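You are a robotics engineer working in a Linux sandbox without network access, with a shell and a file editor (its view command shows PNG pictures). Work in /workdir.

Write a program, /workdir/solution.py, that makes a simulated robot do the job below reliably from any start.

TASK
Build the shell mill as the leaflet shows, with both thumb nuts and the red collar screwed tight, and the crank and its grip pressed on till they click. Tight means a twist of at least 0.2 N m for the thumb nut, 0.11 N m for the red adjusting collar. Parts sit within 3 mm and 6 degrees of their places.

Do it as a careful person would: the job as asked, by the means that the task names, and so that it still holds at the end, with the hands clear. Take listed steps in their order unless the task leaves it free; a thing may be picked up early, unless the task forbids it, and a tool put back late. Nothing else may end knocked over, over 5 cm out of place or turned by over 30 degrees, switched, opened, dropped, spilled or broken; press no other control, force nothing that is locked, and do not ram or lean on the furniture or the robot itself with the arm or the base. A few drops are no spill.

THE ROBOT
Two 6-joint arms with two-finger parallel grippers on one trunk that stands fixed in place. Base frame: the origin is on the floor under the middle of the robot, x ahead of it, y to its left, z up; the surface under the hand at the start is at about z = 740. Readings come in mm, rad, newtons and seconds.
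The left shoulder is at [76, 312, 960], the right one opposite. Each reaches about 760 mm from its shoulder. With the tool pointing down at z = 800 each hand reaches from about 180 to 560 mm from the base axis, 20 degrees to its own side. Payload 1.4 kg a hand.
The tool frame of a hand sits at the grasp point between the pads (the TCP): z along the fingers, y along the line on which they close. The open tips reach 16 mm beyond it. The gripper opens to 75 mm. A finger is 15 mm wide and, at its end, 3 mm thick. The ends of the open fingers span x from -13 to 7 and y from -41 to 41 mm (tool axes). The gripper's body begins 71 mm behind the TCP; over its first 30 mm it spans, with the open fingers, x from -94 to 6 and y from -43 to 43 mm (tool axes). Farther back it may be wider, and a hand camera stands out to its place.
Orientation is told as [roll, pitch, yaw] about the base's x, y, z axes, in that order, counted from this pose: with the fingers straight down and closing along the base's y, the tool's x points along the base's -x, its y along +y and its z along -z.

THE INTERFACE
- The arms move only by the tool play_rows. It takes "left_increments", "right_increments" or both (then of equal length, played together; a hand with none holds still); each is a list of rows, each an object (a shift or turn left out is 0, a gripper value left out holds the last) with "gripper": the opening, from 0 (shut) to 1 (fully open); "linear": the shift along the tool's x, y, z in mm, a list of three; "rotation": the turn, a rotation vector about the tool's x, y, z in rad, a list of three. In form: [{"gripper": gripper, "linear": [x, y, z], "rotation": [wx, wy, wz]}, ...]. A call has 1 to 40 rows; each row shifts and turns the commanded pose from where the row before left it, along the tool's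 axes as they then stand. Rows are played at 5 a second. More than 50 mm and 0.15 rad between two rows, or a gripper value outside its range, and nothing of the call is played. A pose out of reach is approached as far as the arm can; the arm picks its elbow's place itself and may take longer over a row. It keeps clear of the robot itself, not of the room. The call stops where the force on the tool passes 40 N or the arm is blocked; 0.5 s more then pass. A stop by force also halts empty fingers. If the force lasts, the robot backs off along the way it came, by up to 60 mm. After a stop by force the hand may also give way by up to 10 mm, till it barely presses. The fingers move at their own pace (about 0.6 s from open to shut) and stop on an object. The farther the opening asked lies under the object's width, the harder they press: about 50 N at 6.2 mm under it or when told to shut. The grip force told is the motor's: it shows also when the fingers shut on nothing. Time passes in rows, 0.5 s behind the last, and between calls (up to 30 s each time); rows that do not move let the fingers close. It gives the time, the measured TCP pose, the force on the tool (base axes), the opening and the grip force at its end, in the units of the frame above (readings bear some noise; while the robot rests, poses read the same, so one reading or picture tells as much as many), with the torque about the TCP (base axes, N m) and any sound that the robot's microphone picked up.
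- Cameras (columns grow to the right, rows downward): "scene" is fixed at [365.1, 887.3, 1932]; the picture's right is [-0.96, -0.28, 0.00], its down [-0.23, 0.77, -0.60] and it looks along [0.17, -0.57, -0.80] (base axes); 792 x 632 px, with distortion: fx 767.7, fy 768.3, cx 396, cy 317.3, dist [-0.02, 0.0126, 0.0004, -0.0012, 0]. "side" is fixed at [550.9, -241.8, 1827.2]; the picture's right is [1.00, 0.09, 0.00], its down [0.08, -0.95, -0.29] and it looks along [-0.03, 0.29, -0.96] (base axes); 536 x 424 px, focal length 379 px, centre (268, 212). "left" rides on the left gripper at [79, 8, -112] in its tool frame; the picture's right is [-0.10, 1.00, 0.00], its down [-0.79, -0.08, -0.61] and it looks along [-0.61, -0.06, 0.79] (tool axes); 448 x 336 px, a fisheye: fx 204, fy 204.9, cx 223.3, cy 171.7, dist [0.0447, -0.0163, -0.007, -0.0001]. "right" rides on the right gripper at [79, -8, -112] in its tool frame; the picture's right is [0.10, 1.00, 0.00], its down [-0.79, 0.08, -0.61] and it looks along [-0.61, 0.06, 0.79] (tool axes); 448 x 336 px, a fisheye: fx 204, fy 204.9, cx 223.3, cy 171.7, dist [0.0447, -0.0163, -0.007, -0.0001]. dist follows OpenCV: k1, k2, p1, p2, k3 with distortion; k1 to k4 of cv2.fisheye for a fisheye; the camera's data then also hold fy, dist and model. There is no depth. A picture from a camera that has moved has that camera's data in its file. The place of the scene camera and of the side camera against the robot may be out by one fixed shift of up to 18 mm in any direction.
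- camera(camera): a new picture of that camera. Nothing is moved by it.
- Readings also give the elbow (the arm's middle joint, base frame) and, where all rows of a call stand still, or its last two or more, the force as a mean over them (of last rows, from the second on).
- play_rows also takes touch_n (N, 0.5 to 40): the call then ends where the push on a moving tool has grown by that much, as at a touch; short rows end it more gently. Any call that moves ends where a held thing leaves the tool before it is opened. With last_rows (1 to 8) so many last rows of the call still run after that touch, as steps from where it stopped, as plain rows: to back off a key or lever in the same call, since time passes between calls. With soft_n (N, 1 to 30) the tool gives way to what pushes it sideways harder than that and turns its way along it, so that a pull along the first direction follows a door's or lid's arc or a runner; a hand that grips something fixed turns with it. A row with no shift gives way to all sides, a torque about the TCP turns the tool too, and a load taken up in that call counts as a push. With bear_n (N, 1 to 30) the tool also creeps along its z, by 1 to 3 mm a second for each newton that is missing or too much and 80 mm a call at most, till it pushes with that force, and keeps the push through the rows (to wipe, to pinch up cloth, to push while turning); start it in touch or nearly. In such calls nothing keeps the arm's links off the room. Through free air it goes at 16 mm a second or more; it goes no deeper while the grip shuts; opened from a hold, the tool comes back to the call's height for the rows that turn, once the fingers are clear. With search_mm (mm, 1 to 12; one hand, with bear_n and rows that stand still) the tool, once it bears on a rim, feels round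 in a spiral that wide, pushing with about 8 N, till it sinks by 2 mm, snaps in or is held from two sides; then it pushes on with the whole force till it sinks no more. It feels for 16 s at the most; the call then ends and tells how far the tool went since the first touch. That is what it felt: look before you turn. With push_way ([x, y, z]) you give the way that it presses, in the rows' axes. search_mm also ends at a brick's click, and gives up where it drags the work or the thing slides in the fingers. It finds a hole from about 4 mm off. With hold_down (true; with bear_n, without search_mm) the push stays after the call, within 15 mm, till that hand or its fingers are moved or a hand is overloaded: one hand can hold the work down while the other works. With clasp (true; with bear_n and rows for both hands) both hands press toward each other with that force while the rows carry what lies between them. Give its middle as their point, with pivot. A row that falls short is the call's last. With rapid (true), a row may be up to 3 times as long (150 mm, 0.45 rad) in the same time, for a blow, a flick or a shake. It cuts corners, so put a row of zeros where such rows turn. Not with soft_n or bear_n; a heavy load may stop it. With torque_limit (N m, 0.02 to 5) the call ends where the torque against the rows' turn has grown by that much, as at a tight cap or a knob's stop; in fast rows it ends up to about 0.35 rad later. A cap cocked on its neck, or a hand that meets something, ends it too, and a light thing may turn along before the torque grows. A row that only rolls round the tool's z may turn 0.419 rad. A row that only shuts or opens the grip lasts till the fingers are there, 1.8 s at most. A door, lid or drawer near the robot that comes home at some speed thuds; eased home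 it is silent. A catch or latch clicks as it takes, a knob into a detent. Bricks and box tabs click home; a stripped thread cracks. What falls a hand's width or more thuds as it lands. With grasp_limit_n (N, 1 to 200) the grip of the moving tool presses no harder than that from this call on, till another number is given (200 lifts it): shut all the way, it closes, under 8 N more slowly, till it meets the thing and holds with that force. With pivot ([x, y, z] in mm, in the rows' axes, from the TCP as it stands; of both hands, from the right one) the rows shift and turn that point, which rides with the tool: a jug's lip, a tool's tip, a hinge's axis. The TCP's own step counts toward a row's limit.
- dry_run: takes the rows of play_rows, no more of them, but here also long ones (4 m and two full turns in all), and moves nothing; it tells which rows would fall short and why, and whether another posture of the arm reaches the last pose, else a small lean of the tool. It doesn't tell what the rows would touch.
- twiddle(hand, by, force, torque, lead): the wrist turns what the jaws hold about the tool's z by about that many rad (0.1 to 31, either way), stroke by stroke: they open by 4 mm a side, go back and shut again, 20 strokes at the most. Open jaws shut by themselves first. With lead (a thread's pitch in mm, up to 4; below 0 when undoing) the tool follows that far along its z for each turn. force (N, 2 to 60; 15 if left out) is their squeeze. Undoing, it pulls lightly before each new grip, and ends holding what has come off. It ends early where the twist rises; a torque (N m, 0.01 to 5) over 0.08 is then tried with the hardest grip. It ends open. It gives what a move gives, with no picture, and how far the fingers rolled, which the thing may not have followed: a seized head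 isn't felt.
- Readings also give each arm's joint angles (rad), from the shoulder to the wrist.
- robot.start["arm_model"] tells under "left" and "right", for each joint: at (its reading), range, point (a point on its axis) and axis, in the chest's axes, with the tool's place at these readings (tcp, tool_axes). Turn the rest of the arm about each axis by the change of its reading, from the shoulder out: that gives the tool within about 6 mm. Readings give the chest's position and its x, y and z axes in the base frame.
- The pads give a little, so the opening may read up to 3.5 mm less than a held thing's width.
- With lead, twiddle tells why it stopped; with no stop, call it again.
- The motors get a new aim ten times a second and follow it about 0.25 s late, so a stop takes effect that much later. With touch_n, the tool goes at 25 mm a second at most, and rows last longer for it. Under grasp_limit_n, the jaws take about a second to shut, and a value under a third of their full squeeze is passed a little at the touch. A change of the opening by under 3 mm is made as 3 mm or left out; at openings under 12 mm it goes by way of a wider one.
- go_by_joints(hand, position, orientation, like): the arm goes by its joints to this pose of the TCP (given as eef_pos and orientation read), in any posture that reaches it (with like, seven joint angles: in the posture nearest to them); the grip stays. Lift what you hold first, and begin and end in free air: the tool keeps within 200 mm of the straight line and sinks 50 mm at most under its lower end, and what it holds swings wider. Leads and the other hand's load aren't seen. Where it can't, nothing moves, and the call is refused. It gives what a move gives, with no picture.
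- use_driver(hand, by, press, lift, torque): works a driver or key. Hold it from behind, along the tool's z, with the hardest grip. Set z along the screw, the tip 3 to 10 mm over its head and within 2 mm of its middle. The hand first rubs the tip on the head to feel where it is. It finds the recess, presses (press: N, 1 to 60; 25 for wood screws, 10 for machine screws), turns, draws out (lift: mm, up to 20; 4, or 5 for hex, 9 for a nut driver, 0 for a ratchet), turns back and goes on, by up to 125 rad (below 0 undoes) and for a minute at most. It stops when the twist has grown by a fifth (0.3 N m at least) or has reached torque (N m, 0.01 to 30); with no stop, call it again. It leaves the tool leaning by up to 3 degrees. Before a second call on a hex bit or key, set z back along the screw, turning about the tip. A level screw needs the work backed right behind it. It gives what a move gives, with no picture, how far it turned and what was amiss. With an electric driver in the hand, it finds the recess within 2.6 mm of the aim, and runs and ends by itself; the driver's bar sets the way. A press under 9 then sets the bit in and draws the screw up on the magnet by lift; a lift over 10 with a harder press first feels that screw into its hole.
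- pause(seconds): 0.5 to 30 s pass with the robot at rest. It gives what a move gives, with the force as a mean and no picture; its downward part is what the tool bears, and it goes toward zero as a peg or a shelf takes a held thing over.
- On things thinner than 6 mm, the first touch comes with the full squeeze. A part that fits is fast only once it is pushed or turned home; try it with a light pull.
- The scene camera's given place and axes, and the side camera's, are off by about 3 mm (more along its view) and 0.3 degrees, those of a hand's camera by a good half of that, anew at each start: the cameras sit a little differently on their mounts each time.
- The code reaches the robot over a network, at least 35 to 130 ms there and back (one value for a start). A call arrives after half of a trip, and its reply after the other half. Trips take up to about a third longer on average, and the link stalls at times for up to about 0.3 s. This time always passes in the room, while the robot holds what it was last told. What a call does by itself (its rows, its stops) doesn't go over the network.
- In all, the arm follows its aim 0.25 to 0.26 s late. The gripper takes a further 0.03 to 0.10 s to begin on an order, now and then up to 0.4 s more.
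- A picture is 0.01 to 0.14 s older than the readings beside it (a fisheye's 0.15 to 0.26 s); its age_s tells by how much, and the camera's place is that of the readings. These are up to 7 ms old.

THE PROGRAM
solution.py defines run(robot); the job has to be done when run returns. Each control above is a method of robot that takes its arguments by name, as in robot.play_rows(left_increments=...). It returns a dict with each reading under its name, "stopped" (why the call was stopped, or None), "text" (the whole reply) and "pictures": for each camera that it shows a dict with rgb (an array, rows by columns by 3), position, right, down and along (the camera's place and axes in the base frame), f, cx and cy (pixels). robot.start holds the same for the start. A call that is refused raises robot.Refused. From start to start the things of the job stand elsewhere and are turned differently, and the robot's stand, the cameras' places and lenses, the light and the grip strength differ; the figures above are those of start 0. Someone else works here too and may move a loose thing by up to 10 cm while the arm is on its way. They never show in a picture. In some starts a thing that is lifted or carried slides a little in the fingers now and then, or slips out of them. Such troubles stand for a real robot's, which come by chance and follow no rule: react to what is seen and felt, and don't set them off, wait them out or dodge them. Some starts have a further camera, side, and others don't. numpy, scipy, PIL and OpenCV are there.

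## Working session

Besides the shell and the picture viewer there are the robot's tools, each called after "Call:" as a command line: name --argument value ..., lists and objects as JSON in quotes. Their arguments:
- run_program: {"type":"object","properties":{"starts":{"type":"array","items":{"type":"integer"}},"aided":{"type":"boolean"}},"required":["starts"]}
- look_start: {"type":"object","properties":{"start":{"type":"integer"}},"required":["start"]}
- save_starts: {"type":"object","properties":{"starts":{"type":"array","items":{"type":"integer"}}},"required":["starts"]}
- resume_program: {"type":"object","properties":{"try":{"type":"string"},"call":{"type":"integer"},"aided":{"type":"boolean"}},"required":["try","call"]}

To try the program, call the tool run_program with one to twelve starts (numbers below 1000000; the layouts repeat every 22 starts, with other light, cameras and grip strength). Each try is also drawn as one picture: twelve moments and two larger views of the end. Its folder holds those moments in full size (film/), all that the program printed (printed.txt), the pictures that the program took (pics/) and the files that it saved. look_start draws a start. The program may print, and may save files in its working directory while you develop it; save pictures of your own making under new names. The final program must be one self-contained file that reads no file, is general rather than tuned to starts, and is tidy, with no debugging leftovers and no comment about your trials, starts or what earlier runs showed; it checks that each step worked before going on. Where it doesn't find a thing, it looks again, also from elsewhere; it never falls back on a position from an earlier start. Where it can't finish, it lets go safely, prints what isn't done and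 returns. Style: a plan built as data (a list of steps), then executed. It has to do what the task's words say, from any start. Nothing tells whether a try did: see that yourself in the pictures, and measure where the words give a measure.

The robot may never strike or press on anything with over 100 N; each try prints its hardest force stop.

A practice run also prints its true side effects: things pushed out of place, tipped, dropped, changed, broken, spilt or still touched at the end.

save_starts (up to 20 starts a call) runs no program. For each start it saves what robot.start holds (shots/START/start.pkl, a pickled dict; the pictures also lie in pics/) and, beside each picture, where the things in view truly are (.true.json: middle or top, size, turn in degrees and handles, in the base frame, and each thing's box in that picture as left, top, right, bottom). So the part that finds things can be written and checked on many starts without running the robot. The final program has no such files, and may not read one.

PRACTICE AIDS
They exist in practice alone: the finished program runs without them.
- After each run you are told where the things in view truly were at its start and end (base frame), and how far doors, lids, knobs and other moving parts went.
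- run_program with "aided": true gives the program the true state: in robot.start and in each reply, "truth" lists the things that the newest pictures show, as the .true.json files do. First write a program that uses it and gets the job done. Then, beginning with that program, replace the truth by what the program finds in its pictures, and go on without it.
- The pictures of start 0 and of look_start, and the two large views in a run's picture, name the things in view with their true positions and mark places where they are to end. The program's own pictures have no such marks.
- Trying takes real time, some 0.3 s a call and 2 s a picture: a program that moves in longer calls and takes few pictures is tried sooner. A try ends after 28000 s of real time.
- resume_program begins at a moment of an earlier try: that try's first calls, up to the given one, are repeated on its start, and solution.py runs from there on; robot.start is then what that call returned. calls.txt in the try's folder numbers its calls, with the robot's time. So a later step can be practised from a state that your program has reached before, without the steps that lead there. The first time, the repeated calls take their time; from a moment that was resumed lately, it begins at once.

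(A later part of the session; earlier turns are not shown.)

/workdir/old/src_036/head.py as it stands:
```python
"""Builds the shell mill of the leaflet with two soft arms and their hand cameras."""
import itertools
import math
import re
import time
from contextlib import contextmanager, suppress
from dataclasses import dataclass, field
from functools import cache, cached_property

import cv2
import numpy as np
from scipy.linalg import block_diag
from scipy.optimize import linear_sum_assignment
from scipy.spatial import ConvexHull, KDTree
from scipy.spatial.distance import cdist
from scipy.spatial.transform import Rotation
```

```bash
cd /workdir && cat src/head.py src/run.py src/job.py
```

```text
"""Builds the shell mill of the leaflet with two soft arms and their hand cameras.

The steps are listed in PLAN, at the end. The parts are found by matching their shapes to pictures, which also tell
how the arms differ from their readings. One hand fits each part while the other hand's camera watches. A step counts
as done once the part is seen on its seat, a thread withstands its twist and a push fit has clicked.
Lengths are in millimetres.
"""
import itertools
import math
import re
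import time
from contextlib import contextmanager, suppress
from dataclasses import dataclass, field
from functools import cache, cached_property, partial

import cv2
import numpy as np
from scipy.linalg import block_diag
from scipy.optimize import linear_sum_assignment
from scipy.spatial import ConvexHull, KDTree
from scipy.spatial.distance import cdist
from scipy.spatial.transform import Rotation



# ---------------------------------------------------------------- the plan

SPINDLE_SEAT = (0, 0, 61.3)
ON_SPINDLE = Gate("spindle", (0, 0, 146))
ON_STUDS = Gate("base", (0, 0, STUD_TOP))
LEFT_STUD, RIGHT_STUD = (Gate("base", (0, side * STUD_Y, STUD_TOP)) for side in (1, -1))
ATTEMPTS = 8

PLAN = [
    Step("slide", "drawer", (-18.5, 0, 7.5), [Gate("base", (-107, 0, 12.5), 1.4)], travel=55),
    Step("gather", "spindle", HOLDERS["spindle"], [Gate("sockets", HOLDERS["spindle"] + UP * 18)]),
    Step("lower", "foot", (0, 0, 58), [Gate("base", (0, 0, 68))], slack=6),
    Step("lower", "spindle", SPINDLE_SEAT, [Gate("foot", (0, 0, 20), 1.5)], slack=3),
    Step("lower", "sweeper", (0, 0, 82), [ON_SPINDLE], slack=50),
    Step("lower", "cone", (0, 0, 94), [ON_SPINDLE], slack=50),
    Step("lower", "worm", (0, 0, 118), [ON_SPINDLE], slack=50),
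    Step("lower", "housing", (0, 0, 68), [ON_STUDS], slack=50),
    Step("lower", "ring", (0, 0, 94), [Gate("housing", (0, 0, 32), 1.5)], slack=10),
    Step("lower", "hopper", (0, 0, 120), [Gate("base", (0, 0, STUD_TOP - 29))], slack=10),
    Step("lower", "guard", (0, 0, 143.5), [ON_SPINDLE], slack=30),
    Step("lower", "bridge", (0, 0, 160), [Gate("spindle", (0, 0, 146), 3.0), ON_STUDS], slack=10),
    Step("lower", "top", (0, 0, 166), [ON_SPINDLE, Gate("bridge", (0, 0, 20))], slack=6),
    Step("screw", "left nut", (0, STUD_Y, 170), [LEFT_STUD], travel=8, lead=1.25),
    Step("screw", "right nut", (0, -STUD_Y, 170), [RIGHT_STUD], travel=8, lead=1.25, twist=0.2),
    Step("screw", "left nut", (0, STUD_Y, 170), [LEFT_STUD], travel=8, lead=1.25, twist=0.2),
    Step("screw", "collar", (0, 0, 172), [Gate("bridge", (0, 0, 29))], travel=4.5, lead=1.75, twist=0.11),
    Step("press", "crank", (0, 0, 196.5), [Gate("collar", (0, 0, 35))], travel=2.5),
    Step("lower", "brush", (*CUP, 8), [Gate("base", (*CUP, 29))], slack=6),
    Step("press", "grip", (0, -73.5, 202), [Gate("crank", (0, -73.5, 22))], travel=3),
]


def persevere(fitter, action, remedy):
    """Tries an action, and after each setback a remedy and then the action again; tells if it worked."""
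    for fitter.setbacks in range(ATTEMPTS):
        try:
            if fitter.setbacks:
                remedy()
            action()
            return True
        except Exception as trouble:  # a refused call or a failed fit counts too: the hands must still be freed
            print("Setback:", trouble)
            trouble_log(fitter)  #DEV
    return False


def run(robot):
    fitter, left = Fitter(robot, dict.fromkeys(step.part for step in PLAN)), list(PLAN)
    if persevere(fitter, fitter.prepare, lambda: None):
        while left and persevere(fitter, lambda: fitter.perform(left[0]), lambda: fitter.recover(left[0])):
            left.pop(0)
        persevere(fitter, fitter.free_hands, lambda: None)
    print("Not done: " + ", ".join(f"{step.skill} ({step.part})" for step in left) if left else "The mill is built.")


# ---------------------------------------------------------------- looking and handling

SURVEY = ((-165, 75), (-165, 230), (-165, 400), (20, 400), (20, 230), (105, 20))
SURE_FIND = 0.45


def lean_of(place):
    return math.acos(np.clip(place[2, 2], -1, 1)) / DEGREE


def tipping_of(kind, place):
    """By how many degrees a part tips over at least when it is let go in a pose."""
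    return min(abs(lean_of(rest) - lean_of(place)) for rest in kind.rests)


class Bench(World):
    """Moves the arms about the bench, finds the parts, picks them up and puts them down."""

    def travel(self, arm, goals):
        """Goes by the roomiest way to one of the goals (joint angles); after repeated setbacks a tight one will do."""
        for margin, goal in itertools.product((18, 10, 5, 2, 0, -2)[:4 + self.setbacks // 2], goals):
            pace = np.clip(4 + 2 * margin, 8, 25 if arm.held else 40)
            path = Space(self, arm).path(goal, pace, margin) if np.isfinite(goal).all() else None
            if path is not None:
                arm.arrive(path)
                return
        raise Setback(f"the {arm.name} arm finds no clear way")

    def park(self, arm):
        if abs(arm.joints - arm.home).max() > 0.15:
            self.travel(arm, [arm.home])

    def shut_jaws(self, arm):
        """Shuts the empty jaws, which then hide less from the camera; first leaves whatever is between them."""
        if arm.gap > 5:
            if Space(self, arm).room(np.tile(arm.joints, (6, 1)), np.linspace(0, arm.gap, 6)).min() < 8:
                self.park(arm)
            arm.set_gap(0.0)

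    def view(self, arm, points, cost, subject=None):
        """Looks at points from the best place that the arm's camera can get to."""
        self.park(self.other(arm))
        self.travel(arm, Space(self, arm).viewpoints(np.array(points), cost, subject)[:6])
        return self.look(arm.name, skip=[subject])

    def nearer_arm(self, point):
        return min(self.arms.values(), key=lambda arm: norm(point - SHOULDER[arm.name]))

    def get_bearings(self):
        """Finds the mill, and learns from a few looks at it how each arm differs from its readings."""
        fixed = [name for name in self.cameras if name not in self.arms]
        for name in (*fixed, *self.arms):
            fit, place = self.find_mill(self.snap(name))
            if fit > 0.5:
                break
        else:
            raise Setback("the mill's base isn't to be seen")
        for body in (self.mill, self.plank, self.sockets):
            body.put(place)
        for name, spot in HOLDERS.items():
            self.parts[name].put(place @ pose(position=spot), tilt=1.0, level=0.5, height=0.1)
        for arm in self.arms.values():
            arm.arrive(Space(self, arm).line(arm.joints, arm.home, 40.0))
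        for name in fixed:
            self.look(name)
        for arm in self.arms.values():
            back = unit((SHOULDER[arm.name] - self.mill.middle) * [1, 1, 0])
            for swing, reach, rise in ((0.0, 250, 250), (-0.4, 170, 190), (0.35, 230, 120)):
                wish = yawed(swing * SIDE[arm.name]) @ back * reach + UP * rise
                view = self.view(arm, [self.mill.middle], lambda offsets: norm(offsets - wish) / 50, self.plank)
                self.lock([view], arm.fingers)
            arm.set_gap(0.0)

    def overview(self, arm, point, swing=0.0):
        """A view of a point on the bench, taken from high enough to pass over anything that lies there."""
        wish = yawed(swing) @ unit((SHOULDER[arm.name] - point) * [1, 1, 0]) * 110 + UP * 250
        x, y, _ = apply(inverse(self.mill.pose), point)
        if x > PLATE[1, 0] and abs(y) < PLATE[1, 1]:
            wish = yawed(swing / 2) @ [-30, SIDE[arm.name] * 200, 230]
        return self.view(arm, [point], lambda offsets: norm(offsets - wish) / 50 + 10 * (offsets[:, 2] < 205))

    def survey(self):
        return [self.overview(arm, apply(self.plank.pose, [x, SIDE[arm.name] * y, 0]))
                for arm in reversed(self.arms.values()) for x, y in SURVEY]

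    def close_ups(self, body, count):
        """Near views of a part from directions that differ well."""
        arm, views = self.nearer_arm(body.middle), []
        points = apply(body.pose, body.shape.skin[::1 + len(body.shape.skin) // 20])
        self.shut_jaws(arm)

        def cost(offsets):
            alike = sum(np.exp(4 * (unit(offsets) @ unit(view.pose[:3, 3] - body.middle) - 1)) for view in views)
            return abs(norm(offsets) - 100 - 1.5 * body.shape.radius) / 50 + 3 * alike - unit(offsets)[:, 2]

        for _ in range(count):
            views.append(self.view(arm, points, cost, body))
        return views

    def find_parts(self, bodies, views):
        """Finds parts in views, and looks closer at those that are unclear or don't stand upright."""
        studied = {}
        for _ in range(4):
            for body in bodies:
                body.put(None)
            Finder(self, views).find(bodies)
            print("found", *(f"{b.name}:{b.score:.2f}" + (f"(t{lean_of(b.pose):.0f})" if b.known and lean_of(b.pose) > 2 else "") for b in bodies))  #DEV
            bodies = [body for body in bodies if not body.known or body.score < SURE_FIND or lean_of(body.pose) > 8]
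            fresh = [body for body in bodies if body.known and norm(body.middle - studied.get(body, np.inf)) > 25]
            if not fresh:
                break
            for body in sorted(fresh, key=lambda body: -body.middle[1]):
                studied[body] = body.middle
                views = views + self.close_ups(body, 3)

    def take_stock(self):
        views = self.survey()
        self.leaflet = Finder(self, views).leaflet()
        self.find_parts([body for body in self.parts.values() if not body.known], views)

    def prepare(self):
        self.get_bearings()
        self.take_stock()

    def unsettle(self):
        """Allows for a small slide of the mill on its board."""
        self.mill.doubt(level=0.8, yaw=0.4)

    def check_mill(self, views):
        """Makes sure that the views show the mill where it is believed to be; if not, finds it anew."""
        if max(view.supports.get(self.mill, 0.0) for view in views) < SUPPORTED:
            before = self.mill.pose
            for spread in (8.0, 25.0, 45.0):
                self.mill.put(before, level=spread, yaw=spread / 3)
                if self.lock(views, [self.mill])[self.mill] > 0.38:
                    raise Setback("the mill has been moved")
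            self.mill.put(before, level=1.0, yaw=0.5)

    def seek(self, body):
        """Finds a part that isn't where it was believed to be: first near there, then all over the bench."""
        body.put(None)
        views = []
        if body.last_seen is not None:
            point = np.append(body.last_seen[:2], self.plank.pose[2, 3])
            views = [self.overview(self.nearer_arm(point), point, swing) for swing in (-0.8, 0.8)]
            self.find_parts([body], views)
        if not body.known or body.score < SURE_FIND:
            body.put(None)
            self.find_parts([body], views + self.survey())
        if not body.known:
            raise Setback(f"the {body.name} isn't to be seen")

    def confirm(self, body):
        """Makes sure by a near view where a loose part lies."""
        for least in (0.3, 0.18):
            if not body.known:
                self.seek(body)
            views = self.close_ups(body, 1)
            body.doubt(level=1.0, yaw=2.0, tilt=1.5 * (body.name in HOLDERS))
            body.score = self.lock(views, [body])[body]
            print("  confirm", body.name, round(body.score, 2))  #DEV
            if body.score > least:
                return
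            body.put(None)
        raise Setback(f"the {body.name} isn't where it seemed to be")

    def free_spots(self, body, keep_clear=()):
        """The roomiest spots of the board for a part, and a tree of all that is in the way on it."""
        radius, spots = body.shape.radius, []
        others = np.vstack([self.surfaces([body]), *keep_clear])
        grid = apply(self.plank.pose, lattice(BOARD[0] + radius + 4, BOARD[1] - radius - 4, 10).reshape(-1, 3))
        tree = KDTree(others[:, :2])
        merit = np.minimum(tree.query(grid[:, :2])[0] - radius, 70) - 0.02 * norm(grid - body.middle)
        while len(spots) < 12 and merit.max() > -30:
            spots.append(grid[merit.argmax()])
            merit[norm(grid - spots[-1]) < 70] = -np.inf
        return spots, tree

    def halts(self, body, rests, keep_clear=()):
        """Stops on free spots of the board."""
        (spots, tree), shape, stops = self.free_spots(body, keep_clear), body.shape, []
        for spot, rest in itertools.product(spots, rests):
            repeats = body.kind.repeats if abs(rest[2, 2]) > 0.99 else 1
            for yaw in np.radians(np.arange(0, 360 / repeats, 30) if repeats else [0]):
                place = pose(yawed(yaw) @ rest, spot) @ pose(position=-shape.middle)
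                skin = apply(place, shape.skin)
                if tree.query(skin[::3, :2])[0].min() > 10:
                    cost = lean_of(place) / 180 + tipping_of(body.kind, place) / 5
                    stops.append(Stop(shifted(place, UP * (spot[2] - skin[:, 2].min())), UP * 30, cost=cost))
        return stops

    def reach_for(self, arm, body, grasp, width):
        """Brings the open jaws round a part from above."""
        self.park(self.other(arm))
        arm.set_gap(width + SPARE_GAP)
        tips = apply(body.pose @ grasp, FINGER_RIM)[:, 2].min()
        over = min(apply(body.pose, body.shape.skin)[:, 2].max() - tips, 90) + 12
        self.travel(arm, [arm.joints_at(shifted(body.pose @ grasp, UP * over))])
        for height, pace in ((8, 8.0), (0, 3.0)):
            support = self.lock([self.look(arm.name, skip=[body])], [body])[body]
            print(f"  hover {support:.2f}")  #DEV
            if height and support < 0.35 * min(body.score, 0.6):
                raise Setback(f"the {body.name} has been moved")
            arm.glide(shifted(body.pose @ grasp, UP * height), pace)
        for _ in range(2):
            miss = (inverse(body.pose @ grasp) @ arm.tool)[:3, 3]
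            print("  grasp miss", arm.tool[:3, :3] @ miss)  #DEV
            if norm(miss[::2]) < 1.5:
                break
            arm.glide(body.pose @ grasp, pace=3.0)

    def grip(self, arm, body, grasp, bite):
        """Shuts the jaws, which centre the part and turn it square to themselves."""
        arm.set_gap(0.0, grasp_limit_n=FULL_SQUEEZE)
        print("  gap", arm.gap, bite.width, arm.reply[arm.name + "_finger_force"])  #DEV
        if not -min(4.5, 0.7 * bite.width) < arm.gap - bite.width < 2:
            raise Setback(f"the jaws didn't close on the {body.name} as planned")
        body.hand_to(arm)
        arm.hold(body)
        flat = len(bite.headings) < 3
        self.belief.loosen(body.slot, np.array([0.05, 0.012, 0.05 * flat + 0.01, 0.4, 3.0, 0.4]))
        point, across = apply(body.local, bite.point), (body.local @ grasp)[:3, 1]
        link = np.hstack([spin(np.eye(3), apply(body.local, body.pivot), point), slide(np.eye(3))])
        axes = np.eye(3)[::2] if flat else unit(np.cross(body.local[:3, 2], [0, 1, 0]))[None]
        self.belief.measure(self.belief.widen(body.slot, np.vstack([link[4], axes @ link[:3]])),
                            [-point[1], *axes @ np.cross(across, [0, 1, 0])], [0.3] + [0.01] * len(axes))

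    def take(self, body, move):
        self.reach_for(move.arm, body, move.grasp, move.bite.width)
        self.grip(move.arm, body, move.grasp, move.bite)

    def track(self, arm, views):
        """Finds how the held part sits in the jaws, also if it has slid."""
        body = arm.held
        for shift, angle in ((0.5, 0.015), (5.0, 0.17)):
            before = body.local
            self.belief.loosen(body.slot, np.array([angle / 5, angle, angle / 5, shift, shift / 10, shift]))
            support = self.lock(views, [body])[body]
            slid = norm(apply(body.local, body.pivot) - apply(before, body.pivot))
            swing = norm(turn_vector(inverse(before) @ body.local))
            print(f"  track {support:.2f} slid {slid:.1f} {swing / DEGREE:.1f}" + " WIDE" * (shift > 1))  #DEV
            if support > SUPPORTED and slid < 1.5 and swing < 0.03:
                break

    def steer(self, arm, place, **options):
        arm.glide(place @ inverse(arm.held.local), **options)

    def carry(self, arm, place):
        self.travel(arm, [arm.joints_at(place @ inverse(arm.held.local))])

    def let_go(self, arm, way):
        """Opens the jaws and draws the hand away."""
        if arm.held:
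            arm.held.hand_to(None)
            arm.hold(None)
        goal = shifted(arm.tool, way)
        arm.set_gap(arm.gap + SPARE_GAP)
        arm.glide(goal)

    def put_down(self, arm, place):
        body = arm.held
        self.carry(arm, shifted(place, UP * 25))
        self.track(arm, [self.look(arm.name)])
        self.steer(arm, shifted(place, UP * 6))
        self.steer(arm, shifted(place, -UP), pace=2.0, free=False)
        self.let_go(arm, UP * 35)
        body.put(place, level=2.5, yaw=5.0, tilt=0.3 + lean_of(place) / 30, height=0.3)
        if tipping_of(body.kind, place) > 4:
            body.put(None)
        self.look(arm.name)

    def set_aside(self, arm):
        """Puts the held part down on a free spot, as nearly upright as the hold allows."""
        body, space = arm.held, Space(self, arm, [arm.held])
        spots, tree = self.free_spots(body)
        headings, pitches = (grid.ravel() * DEGREE for grid in np.meshgrid(range(-90, 91, 15), range(-30, 90, 2)))
        places = pose(attitude(headings, pitches) @ body.local[:3, :3]) @ pose(position=-body.pivot)
        skin = body.shape.skin[ConvexHull(body.shape.skin).vertices]
        places = shifted(places, -UP * apply(places, skin)[..., 2].min(1, keepdims=True))
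        places = shifted(places, np.array(spots)[:, None]).reshape(-1, 4, 4)
        joints = [arm.joints_at(shifted(places, UP * height) @ inverse(body.local)) for height in (0, 35)]
        costs = strain(arm, joints[0]) + strain(arm, joints[1]) + 10 * np.arccos(np.clip(places[:, 2, 2], -1, 1))
        tried = np.argsort(costs)[:np.isfinite(costs).sum()]
        for index in tried[space.link_room(joints[0][tried], np.full(len(tried), arm.gap)) > 5][:400]:
            lift = max(0.0, 2 - space.floor_room(arm.frames(joints[0][[index]])[2], arm.gap)[0])
            if (lift < 8 and tree.query(apply(places[index], skin)[:, :2])[0].min() > 10
                    and space.room(joints[0][[index]], arm.gap + SPARE_GAP, floor_worth=np.nan)[0] > 5):
                return self.put_down(arm, shifted(places[index], UP * lift))
        raise Setback(f"there is no place to put the {body.name} down")

    def headroom(self, body, place):
        """How far a part has to rise from a pose to be clear of all that stands under it or reaches through it."""
        others, own = self.surfaces([body]), apply(place, [body.pivot, *body.shape.skin])
        under = KDTree(own[:, :2]).query(others[:, :2], distance_upper_bound=8)[0] < 8
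        return others[under, 2].max(initial=0.0) + 14 - own[:, 2].min()

    def next_move(self, body, start, goals, keep_clear):
        """The first move toward the goals; failing that, one that tips the part over toward upright."""
        router, lean = Router(self, body), lean_of(body.pose)
        rests = [rest for rest in body.kind.rests if lean_of(rest) < lean + 15]
        halts = partial(self.halts, body, rests, keep_clear)
        try:
            return router.first_move(start, goals, halts)
        except Setback:
            tipped = [turn([0, -angle * DEGREE, 0]) @ rest for rest in rests for angle in (40, 55, 70, 85)
                      if lean_of(rest) > max(angle, lean - 15)]
            if not tipped:
                raise
            return router.first_move(start, self.halts(body, tipped, keep_clear), halts)

    def fetch(self, body, goals, keep_clear=()):
        """Takes a part in a hold that suits one of the goals, putting it down on the way if need be."""
        for _ in range(6):
            self.confirm(body)
            start = Stop(body.pose, UP * max(32.0, self.headroom(body, body.pose)))
            move = self.next_move(body, start, goals, keep_clear)
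            self.take(body, move)
            move.arm.glide(shifted(move.arm.tool, start.way))
            self.track(move.arm, [self.look(move.arm.name)])
            if move.stop in goals:
                return move
            self.put_down(move.arm, move.place)
        raise Setback(f"the {body.name} can't be turned the right way")

    def move_to_free_spot(self, body, keep_clear=()):
        move = self.fetch(body, self.halts(body, body.kind.rests[:1], keep_clear), keep_clear)
        self.put_down(move.arm, move.place)

    def clear_way(self, body, places):
        """Moves the other loose parts out of the room that a part takes up in these poses."""
        swept = apply(places, body.shape.skin).reshape(-1, 3)
        for part in self.parts.values():
            if part is not body and part.known and KDTree(swept).query(apply(part.pose, part.shape.skin))[0].min() < 12:
                self.move_to_free_spot(part, [swept])
        return swept

    def free_hands(self):
        """Puts down what is still held and parks the arms."""
        for arm in sorted(self.arms.values(), key=lambda arm: (bool(arm.held), arm.gap)):
            if arm.held:
                self.track(arm, [self.look(arm.name)])
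                self.set_aside(arm)
            elif arm.gap > 2:
                arm.set_gap(arm.gap + SPARE_GAP / 2)
            self.park(arm)
```

```bash
cd /workdir && cat src/fit.py
```

```text
# ---------------------------------------------------------------- fitting parts to the mill

STAGE, RUN_UP = 15.0, 16.0
SHADOW = 145.0  # half the width of the strip behind the mill that the built mill shuts off
HARDEST_PUSH = 34.0
WRIST_FRICTION = 0.21  # how much of a twist reading (N m) may be the joints' own friction
HEADINGS = np.arange(120, -121, -5) * DEGREE


@dataclass
class Gate:
    """A narrow place on a part's way: where its origin is then, in the frame of a guide, and how far off it may be."""
    guide: str
    point: tuple
    leeway: float = 1.1


@dataclass
class Step:
    """A step of the leaflet: the skill that does it, the part, and its seat in the mill's frame.

    slack is how far short of its seat the part may be let go, travel how far it is pushed or screwed after it is
    set on, lead its thread's pitch, and twist what makes it tight (N m)."""
    skill: str
    part: str
    seat: tuple
    gates: tuple
    slack: float = 0.0
    travel: float = 0.0
    lead: float = 0.0
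    twist: float = 0.0


def sits(place, seat, travel):
    """Tells whether a pose is that of a seat, or lies up to travel above it."""
    off = inverse(seat) @ place
    return norm(off[:3, 3] - UP * np.clip(off[2, 3], 0, travel)) < 3 and lean_of(off) < (8 if travel else 5)


class Fitter(Bench):
    """Fits parts to the mill with one hand while the other hand's camera watches from the side."""

    def seat_of(self, step):
        return self.mill.pose @ pose(position=step.seat)

    def gate_pose(self, gate, seat):
        return pose(seat[:3, :3], apply(self.named(gate.guide).pose, gate.point))

    def post_watcher(self, arm, places, rise=0.45):
        """Brings the other hand's camera to where it shows the held part in all these poses, from the side."""
        body, watcher = arm.held, self.other(arm)
        self.shut_jaws(watcher)
        ahead = unit((body.middle - arm.camera[:3, 3]) * [1, 1, 0])
        points = apply(places, [*body.shape.skin[::1 + len(body.shape.skin) // 10], *circle(1, 1)]).reshape(-1, 3)
        space = Space(self, watcher, other_joints=[arm.joints, *arm.joints_at(places @ inverse(body.local))])
        self.travel(watcher, space.viewpoints(points, lambda offsets: norm(offsets) / 90 + 3 * (
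            unit(offsets * [1, 1, 0]) @ ahead) ** 2 + 4.5 * rise * abs(unit(offsets)[:, 2] - rise))[:6])

    def observe(self, arm, guide=None):
        """Finds the held part with both cameras, and a guide that can lean or swing."""
        views = [self.look(name) for name in self.arms]
        self.check_mill(views)
        if arm.held:
            self.track(arm, views)
        if guide in self.parts:
            body = self.parts[guide]
            if guide == "spindle":
                body.put(self.mill.pose @ pose(position=SPINDLE_SEAT), tilt=1.5, level=0.4, height=0.3)
            body.doubt(level=0.3, yaw=4.0)
            self.lock(views, [body])
            print(f"  guide", apply(inverse(self.mill.pose) @ body.pose, (0, 0, 146 * (guide == "spindle"))))  #DEV
        return views

    def advance(self, arm, place, back, pace):
        """Moves the held part to a pose in short stages, till it is there or sticks; gives by how much it misses."""
        body = arm.held
        length = (body.pose - place)[:3, 3] @ back
        for left in np.linspace(length, 0, 2 + int(abs(length) / STAGE))[1:]:
            self.steer(arm, shifted(place, back * left), pace=pace, free=False)
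            if (body.pose - place)[:3, 3] @ back > left + 4:
                break
        return (body.pose - place)[:3, 3]

    def ease_in(self, arm, place, back, pace, forces):
        """Advances the held part; where it sticks, pushes it on and toward its line. Tells if it got there."""
        body = arm.held
        for force in (*forces, None):
            miss = self.advance(arm, place, back, pace)
            print("  sink", miss, turn_vector(body.pose @ inverse(place)) / DEGREE)  #DEV
            if miss @ back < 3.5 or force is None:
                return miss @ back < 3.5
            aside = miss - back * (miss @ back)
            arm.exert(shifted(place, back * (miss @ back - 2)) @ inverse(body.local), [0.4, 0.8, 1, 1, 0.6, 0.3],
                      force=-force * (back + 0.4 * aside / max(norm(aside), 1.5)))
            print("  bore", (body.pose - place)[:3, 3])  #DEV

    def shake_free(self, arm, back):
        """Eases the grip for a moment, so that a part that binds can line itself up with its guide."""
        arm.set_gap(0.0, grasp_limit_n=3 + 25 * arm.load)
        arm.exert(arm.tool, [1, 1, 0], force=-back)
        print("  eased", arm.gap, arm.reply[arm.name + "_finger_force"])  #DEV
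        arm.set_gap(0.0, grasp_limit_n=FULL_SQUEEZE)

    def pass_gate(self, arm, gate, seat, back):
        """Lines the held part up before a gate and moves it through: by turns from a standstill and with a run-up."""
        body, run_up = arm.held, False
        for leeway in gate.leeway + np.linspace(0, 1.2, 8):
            place = self.gate_pose(gate, seat)
            if (body.pose - place)[:3, 3] @ back < 10:
                self.steer(arm, shifted(place, back * RUN_UP), free=False)
            self.steer(arm, shifted(place, back * 5), pace=3.0)
            self.observe(arm, gate.guide)
            place = self.gate_pose(gate, seat)
            print("  gate miss", (body.pose - place)[:3, 3], turn_vector(body.pose @ inverse(seat)) / DEGREE, run_up)  #DEV
            if norm(np.cross((body.pose - place)[:3, 3], back)) > leeway:
                continue
            beyond = shifted(place, -back * min(8.0, (place - seat)[:3, 3] @ back))
            if run_up:
                self.steer(arm, shifted(place, back * RUN_UP), free=False)
                self.steer(arm, beyond, pace=3.0, free=False)
            if self.ease_in(arm, beyond, back, 2.0, () if gate.guide == "spindle" else (2.5,)):
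                return
            run_up = not run_up
        raise Setback(f"the {body.name} doesn't go on")

    def insert(self, arm, gates, place, way, short=0.0):
        """Takes the held part along a way and through its gates to a pose, or till it is a little short of that."""
        body, back, entry, first = arm.held, unit(way), shifted(place, way), self.gate_pose(gates[0], place)
        self.carry(arm, shifted(entry, UP * 25 * (1 - back[2])))
        self.post_watcher(arm, np.array([shifted(first, 8 * back), first, shifted(place, back * short)]))
        self.observe(arm, gates[0].guide)
        try:
            for gate in gates:
                self.pass_gate(arm, gate, place, back)
            if not self.named(gates[0].guide).fitted:
                place = shifted(place, (self.gate_pose(gates[0], place) - first)[:3, 3])
            if not self.ease_in(arm, shifted(place, back * short), back, 5.0, (2.5, 2.5)):
                self.shake_free(arm, back)
                self.ease_in(arm, shifted(place, back * short), back, 5.0, (2.5, 4.0))
            print("  lowered", (inverse(self.mill.pose) @ body.pose)[:3, 3], "short", short)  #DEV
            if (body.pose - place)[:3, 3] @ back > short + 6:
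                raise Setback(f"the {body.name} sticks short of its place")
        except Setback:
            if arm.held:
                self.advance(arm, entry, -back, 6.0)
            raise

    def bring(self, step, goal, keep_clear=()):
        """Fetches a step's part and takes it through the gates to a stop; gives the move that did it."""
        move = self.fetch(self.parts[step.part], [goal], keep_clear)
        self.insert(move.arm, step.gates, move.place, goal.way, move.short)
        return move

    def way_down(self, step):
        """The stop where a step's part comes to rest, with a way that begins above all that stands under it."""
        rest = shifted(self.seat_of(step), UP * step.travel)
        over_gate = (self.gate_pose(step.gates[0], rest) - rest)[2, 3] + 20
        return Stop(rest, UP * max(over_gate, self.headroom(self.parts[step.part], rest)), step.slack)

    def check_seat(self, body, seat, views, travel=0.0):
        """Makes sure that the views show a part on its seat, or up to travel above it; then it counts as fitted."""
        body.score = self.lock(views, [body])[body]
        print("  seated", (inverse(self.mill.pose) @ body.pose)[:3, 3], turn_vector(inverse(seat) @ body.pose) / DEGREE, round(body.score, 2))  #DEV
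        if body.score < SUPPORTED or not sits(body.pose, seat, travel):
            body.put(None)
            raise Setback(f"the {body.name} doesn't sit in its place")
        body.hand_to(self.mill)

    def leave(self, arm, rest, travel=0.0):
        """Lets go of a part and checks that it comes to rest as it should, up to travel above its seat."""
        body = arm.held
        try:
            self.let_go(arm, 5 * UP - 25 * arm.tool[:3, 2])
        finally:
            body.put(None)
        views = self.observe(arm)
        body.put(rest, level=1.0, height=1.5 + travel / 5, yaw=4.0, tilt=1.5)
        self.check_seat(body, shifted(rest, -UP * travel), views, travel)
        self.park(self.other(arm))

    @contextmanager
    def holding(self, body, move, seat):
        """Holds a part that the mill bears, and whatever happens leaves it there."""
        self.take(body, move)
        move.arm.lag.take_load(0.0)
        try:
            yield
        finally:
            if move.arm.held:
                self.leave(move.arm, seat)

    def find_on_mill(self, step):
        """Looks for a part on its seat and on its way there; it stays unknown if it isn't seen."""
        body, seat = self.parts[step.part], self.seat_of(step)
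        way = (self.gate_pose(step.gates[0], seat) - seat)[:3, 3]
        places = shifted(seat, np.outer(np.arange(0, norm(way) + 4, 3), unit(way)))
        points, views = apply(places, [body.pivot])[:, 0], []
        for arm in self.arms.values():
            self.shut_jaws(arm)
            views += [self.view(arm, points, lambda offsets: norm(offsets) / 90 + 4 * abs(unit(offsets)[:, 2] - rise))
                      for rise in (0.7, 0.3)]
        self.check_mill(views)
        doubt = spreads(tilt=4, yaw=6, level=2, height=2)
        fits = [refine(views, body.shape, place, self.things, doubt) for place in places]
        print("  on mill", np.array([support for _, support in fits]))  #DEV
        place, body.score = max(fits, key=lambda fit: fit[1])
        if body.score > 0.33:
            body.put(place, level=1.0, height=1.0, yaw=3.0, tilt=2.0)
            if sits(place, seat, step.travel) and step.skill != "gather":
                body.hand_to(self.mill)
            print("  found", (inverse(self.mill.pose) @ place)[:3, 3], turn_vector(inverse(seat) @ place) / DEGREE, body.fitted)  #DEV

    def recover(self, step):
        """After a setback: frees the hands, and looks on the mill for a part that was last seen there."""
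        self.unsettle()
        self.free_hands()
        body, middle = self.parts[step.part], self.mill.middle
        view = self.view(self.nearer_arm(middle), [middle], lambda offsets: norm(offsets - [-200, 0, 200]) / 50)
        self.check_mill([view])
        if body.lost and norm((body.last_seen - self.seat_of(step)[:3, 3])[:2]) < 60:
            self.find_on_mill(step)

    def perform(self, step):
        getattr(self, step.skill)(step)
        if step.travel:
            self.unsettle()

    def lower(self, step):
        """Brings a part down to where it rests."""
        if not self.parts[step.part].fitted:
            move = self.bring(step, self.way_down(step))
            self.leave(move.arm, move.place, step.travel)

    def stow(self, arm):
        """Stands the held spindle or brush back in its holder."""
        body, spot = arm.held, HOLDERS[arm.held.name]
        places = self.sockets.pose @ pose(position=spot) @ body.kind.likenesses
        joints = arm.joints_at(places @ inverse(body.local))
        costs = strain(arm, joints) + strain(arm, arm.joints_at(shifted(places, UP * 40) @ inverse(body.local)))
        tried = np.isfinite(costs)
        self.park(self.other(arm))
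        room = Space(self, arm, [body]).room(joints[tried], arm.gap + SPARE_GAP)
        costs[tried] += abs(joints[tried, 4] - 1.57) - room / 4
        self.insert(arm, [Gate("sockets", spot + UP * 18, 1.5)], places[costs.argmin()], UP * 40)
        self.leave(arm, places[costs.argmin()])
        body.hand_to(None)

    def set_aside(self, arm):
        if arm.held.name in HOLDERS and lean_of(arm.held.pose) < 30 and self.setbacks < 5:
            self.stow(arm)
        else:
            super().set_aside(arm)

    def lanes(self, body):
        """Stops for the spindle in the bore of a part, whose ways tow the part to where it is easy to take."""
        router, skin = Router(self, body), apply(body.pose, body.shape.skin)
        hook = pose(position=apply(body.pose, UP * max(body.shape.skin[:, 2].max() - 13, 3)))
        lanes, radius = [], norm(body.shape.skin[:, :2]).max()
        for x, y in itertools.product(BOARD[1, 0] + radius + np.array([10, 35]), (-240, -200, -160, 160, 200, 240)):
            way = (apply(self.plank.pose, [x, y, 0]) - hook[:3, 3]) * [1, 1, 0]
            swept = (skin + np.linspace(0.1, 1, 20)[:, None, None] * way).reshape(-1, 3)
            if router.spaces[0].tree.query(swept)[0].min() > 6 and self.open_air(swept + 12 * UP).min() > 0:
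                lanes.append(Stop(hook, way, cost=router.hardship(shifted(body.pose, way)) + norm(way) / 100))
        return lanes

    def tow(self, body, lanes):
        """Puts the spindle's tip in the bore of a part and draws the part out from behind the mill."""
        move = self.fetch(self.parts["spindle"], lanes)
        arm, entry = move.arm, shifted(move.place, UP * 30)
        self.carry(arm, entry)
        self.post_watcher(arm, np.array([entry, shifted(entry, -UP * 15)]), rise=0.9)
        self.observe(arm, body.name)
        gate, depth = Gate(body.name, UP * (body.shape.skin[:, 2].max() + 1), 1.2), (move.place - body.pose)[2, 3]
        self.insert(arm, [gate], pose(entry[:3, :3], apply(body.pose, UP * depth)), UP * 30)
        self.park(self.other(arm))
        goal = shifted(arm.held.pose, move.stop.way)
        body.put(shifted(body.pose, move.stop.way), level=3.0, yaw=20.0, tilt=0.3, height=0.3)
        self.steer(arm, goal, pace=6.0, free=False)
        print("  towed", (arm.held.pose - goal)[:3, 3])  #DEV
        self.steer(arm, shifted(arm.held.pose, UP * 30), pace=4.0)
        self.track(arm, [self.look(arm.name)])
        self.stow(arm)

    def is_hidden(self, body):
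        x, y, _ = apply(inverse(self.plank.pose), body.middle)
        return x > BOARD[1, 0] and abs(y) < SHADOW

    def gather(self, step):
        """Brings the parts that lie behind the mill nearer while it is still bare; leaves those that won't come."""
        hidden = [body for body in self.things if self.is_hidden(body) and self.setbacks < 6]
        for body in reversed(hidden) if self.setbacks % 2 else hidden:
            self.confirm(body)
            hard = Router(self, body).hardship(body.pose) > 1.5
            bored = body.shape.distance(np.outer(np.arange(7.7, 40, 4), UP)).min() > 4 and lean_of(body.pose) < 8
            lanes = self.lanes(body) if hard and bored else []
            print("  gather", body.name, hard, [(lane.way[:2].round(), round(lane.cost, 1)) for lane in lanes])  #DEV
            if lanes:
                self.tow(body, lanes)
                self.confirm(body)
            else:
                self.move_to_free_spot(body)
            if self.is_hidden(body):
                raise Setback(f"the {body.name} still lies behind the mill")

    def swing_of(self, body):
        """How far the crank or its grip is swung round the spindle from where it belongs."""
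        x, y, _ = apply(inverse(self.mill.pose) @ body.pose, 2 * body.pivot)
        return math.atan2(x, -y)

    def true_up(self, arm):
        """Swings the held crank or grip round the spindle to where it belongs."""
        self.post_watcher(arm, arm.held.pose[None])
        goal = arm.tool
        for _ in range(5):
            self.observe(arm)
            swing = self.swing_of(arm.held)
            print("  swing", round(swing / DEGREE, 1), (inverse(self.mill.pose) @ arm.held.pose)[:3, 3])  #DEV
            if abs(swing) < 0.015:
                break
            goal = turned(goal, -UP * np.clip(swing, -0.15, 0.15), self.mill.pose[:3, 3])
            arm.glide(goal, pace=3.0, free=False)

    def push_home(self, arm):
        """Pushes the held part down in ever harder pulses till it clicks."""
        body, might, arm.clicks = arm.held, min(HARDEST_PUSH, arm.might(arm.joints)), 0
        for force in (*np.minimum((14, 24, 28, 31, 34, 34), might), might + 4, might + 8):
            if arm.held and not body.clicked:
                ramp = np.linspace(1 / force, 1, 2 + int(force / (7 if force <= might else 15)))
                with suppress(Setback):
                    arm.exert(arm.tool, [*ramp, *ramp[::-1], 0], force=-force * UP)
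                body.clicked = arm.clicks > 0
                print("  press", force, body.clicked, arm.held and (inverse(self.mill.pose) @ body.pose)[:3, 3])  #DEV

    def press(self, step):
        """Sets a part on its pin, takes it in the firmest hold and pushes it home."""
        self.lower(step)
        body, seat = self.parts[step.part], self.seat_of(step)
        stop = Stop(body.pose, UP * 30, push=HARDEST_PUSH)
        move = Router(self, body).first_move(stop, [stop], list)
        with self.holding(body, move, seat):
            self.push_home(move.arm)
            if not (body.clicked and move.arm.held):
                raise Setback(f"the {body.name} doesn't click home")
            self.true_up(move.arm)
        if abs(self.swing_of(body)) > 0.033:
            raise Setback(f"the {body.name} has swung aside")

    def slide(self, step):
        """Sets the drawer into its opening, then takes it by the knob and slides it home."""
        body, seat, back = self.parts[step.part], self.seat_of(step), -self.mill.pose[:3, 0]
        rest, gate = shifted(seat, back * step.travel), self.gate_pose(step.gates[0], seat)
        goal = Stop(shifted(rest, UP * (gate - rest)[2, 3]), back * ((gate - rest)[:3, 3] @ back + 16), slack=1.0)
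        if not body.known or norm(np.cross((body.pose - seat)[:3, 3], back)) > 5:
            swept = self.clear_way(body, shifted(goal.place, np.outer([0, 0.5, 1], goal.way)))
            arm = self.bring(step, goal, [swept]).arm
            self.steer(arm, shifted(rest, -UP), pace=2.0, free=False)
            self.let_go(arm, UP * 35)
            body.put(rest, level=2.0, yaw=2.0, tilt=0.3, height=0.3)
            self.park(self.other(arm))
        self.confirm(body)
        move = Router(self, body).first_move(Stop(body.pose, UP * 35), [Stop(seat, back * step.travel)], list)
        with self.holding(body, move, seat):
            self.ease_in(move.arm, shifted(seat, -8 * back), back, 5.0, [4.0])
            self.steer(move.arm, shifted(body.pose, -back), free=False)

    def screw(self, step):
        """Sets a part on its thread and runs it down; if the step names a twist, also tightens it."""
        self.lower(step)
        body, turner = self.parts[step.part], Turner(self, step)
        turner.run_down()
        self.let_go(turner.arm, 5 * UP - 25 * turner.arm.tool[:3, 2])
        self.unsettle()
        body.doubt(height=2.0, tilt=1.0, level=0.5)
        views = [self.look(turner.arm.name)]
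        self.check_seat(body, self.seat_of(step), views)


class Turner:
    """Screws a part down an upright thread, stroke by stroke, with the arm that can swing farthest round it."""

    def __init__(self, world, step):
        self.world, self.step, self.body = world, step, world.parts[step.part]
        self.bite = Bite(self.body.kind.bites[0].point + 2.2 * UP, self.body.kind.bites[0].width)
        strokes = [stroke for arm in world.arms.values() for stroke in self.strokes(arm)]
        if not strokes:
            raise Setback(f"no hand can turn the {step.part}")
        self.arm, self.pitch, self.first, self.last = max(strokes, key=lambda stroke: stroke[2] - stroke[3] - stroke[1])
        self.heading = (self.first + self.last) / 2
        print("  stroke", self.arm.name, self.pitch / DEGREE, self.first / DEGREE, self.last / DEGREE)  #DEV

    def strokes(self, arm):
        """The swings that an arm has reach and room for: the arm, the hand's pitch, its first and last heading."""
        space = Space(self.world, arm, [self.body], [self.world.other(arm).home])
        for pitch in np.radians([35, 40, 45, 50, 55]):
            tools = self.seat @ self.bite.tools(HEADINGS, np.full_like(HEADINGS, pitch))
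            fits = np.max([strain(arm, arm.joints_at(shifted(tools, UP * height))) for height in (0, 10)], 0) < 1
            if fits.any():
                fits[fits] = space.room(arm.joints_at(tools[fits]), self.bite.width + SPARE_GAP) > 3
            for first, end in np.flatnonzero(np.diff(fits, prepend=False, append=False)).reshape(-1, 2):
                yield arm, pitch, HEADINGS[first] - 0.1, HEADINGS[end - 1] + 0.1

    @property
    def seat(self):
        return self.world.seat_of(self.step)

    @property
    def height(self):
        return (self.body.pose - self.seat)[2, 3]

    @property
    def twist(self):
        return self.arm.reply[self.arm.name + "_wrist_torque"][2]

    def swing(self, heading, hump=0.0, **options):
        shares = np.sin(np.linspace(0, math.pi / 2, 3 + int(abs(heading - self.heading) / 0.2))[1:]) ** 2
        headings, self.heading = self.heading + (heading - self.heading) * shares, heading
        tools = self.body.pose @ self.bite.tools(headings, np.full_like(headings, self.pitch))
        self.arm.follow(self.arm.joints_at(shifted(tools, np.outer(shares < 1, UP * hump))), rapid=True, **options)

    def reach_round(self, heading):
        """Opens the jaws and swings them round the part to a new heading."""
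        self.arm.set_gap(self.bite.width + SPARE_GAP)
        self.swing(heading, hump=4.0)
        if norm((self.arm.tool - self.body.pose @ self.bite.tools(heading, self.pitch))[:3, 3]) > 6:
            raise Setback(f"the hand is caught on its way round the {self.body.name}")

    def turns_freely(self, pieces):
        """Makes a stroke in a light grip; ends it where the part resists or slips between the jaws."""
        self.arm.set_gap(0.0, grasp_limit_n=10)
        for index, heading in enumerate(np.linspace(self.heading, self.last, pieces + 1)[1:]):
            gap = self.arm.gap
            try:
                self.swing(heading, free=False)
            except Setback:
                x, y, _ = (inverse(self.body.pose) @ self.arm.tool)[:3, 1]
                self.heading = math.atan2(-x, y)
                return False
            print("   piece", self.twist, self.arm.gap, (self.arm.tool - self.body.pose @ self.bite.tools(heading, self.pitch))[:3, 3])  #DEV
            if self.twist > 0.2 or (index and abs(self.arm.gap - gap) > 0.45):
                return False
        return True

    def tighten(self, wish):
        """Twists the part ever harder in a firm grip, till it withstands a twist; gives the twists felt."""
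        arm, felt = self.arm, [0.0]
        self.reach_round(0.7 * self.first + 0.3 * self.last)
        arm.set_gap(0.0, grasp_limit_n=FULL_SQUEEZE)
        start, effort, angle = arm.tool, 1.8 * wish, 0.0
        while min(felt[-2:]) < wish and len(felt) < 20 and self.heading + angle > self.last - 0.12:
            arm.exert(turned(start, UP * angle, self.seat[:3, 3]), [1, 1], twist=-UP * effort)
            before, angle = angle, turn_vector(arm.tool @ inverse(start))[2]
            felt.append(self.twist)
            print("   tighten", round(effort, 2), self.twist, round(angle / DEGREE, 1), arm.gap, arm.reply[arm.name + "_wrist_force"])  #DEV
            if abs(angle - before) < 0.035:
                effort = np.clip(effort + 1.2 * (wish + 0.06 - self.twist), effort, 4 * wish)
        self.heading += angle
        arm.exert(turned(start, UP * angle, self.seat[:3, 3]), [0])
        return felt

    def run_down(self):
        """Turns the part till it is tight, or with no twist asked till it is at the height of its seat."""
        arm, body, step, snug = self.arm, self.body, self.step, False
        sink, wish = step.lead * (self.first - self.last) / (2 * math.pi), step.twist + WRIST_FRICTION
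        body.put(shifted(self.seat, UP * self.height), level=0.3, height=0.5)
        self.world.reach_for(arm, body, self.bite.tools(self.heading, self.pitch), self.bite.width)
        for count in range(8 + int(1.5 * self.height / sink)):
            if not snug:
                self.reach_round(self.first)
                near = self.height < 2.2
                if near or count % 3 == 0:
                    body.doubt(height=0.6)
                    self.world.lock([self.world.look(arm.name)], [body])
                    print("  height", count, round(self.height, 2), (arm.tool - body.pose @ self.bite.tools(self.heading, self.pitch))[:3, 3], arm.reply["t"])  #DEV
                if not step.twist and self.height < 0.9:
                    return
                if self.turns_freely(3 if near and step.twist else 1) or not near:
                    body.local = shifted(body.local, -UP * sink)
                    continue
            felt = self.tighten(wish) if step.twist else [wish]
            if min(felt[-2:]) >= wish:
                return
            snug = np.median(felt[-5:]) > WRIST_FRICTION
        raise Setback(f"the {body.name} doesn't come tight")
```

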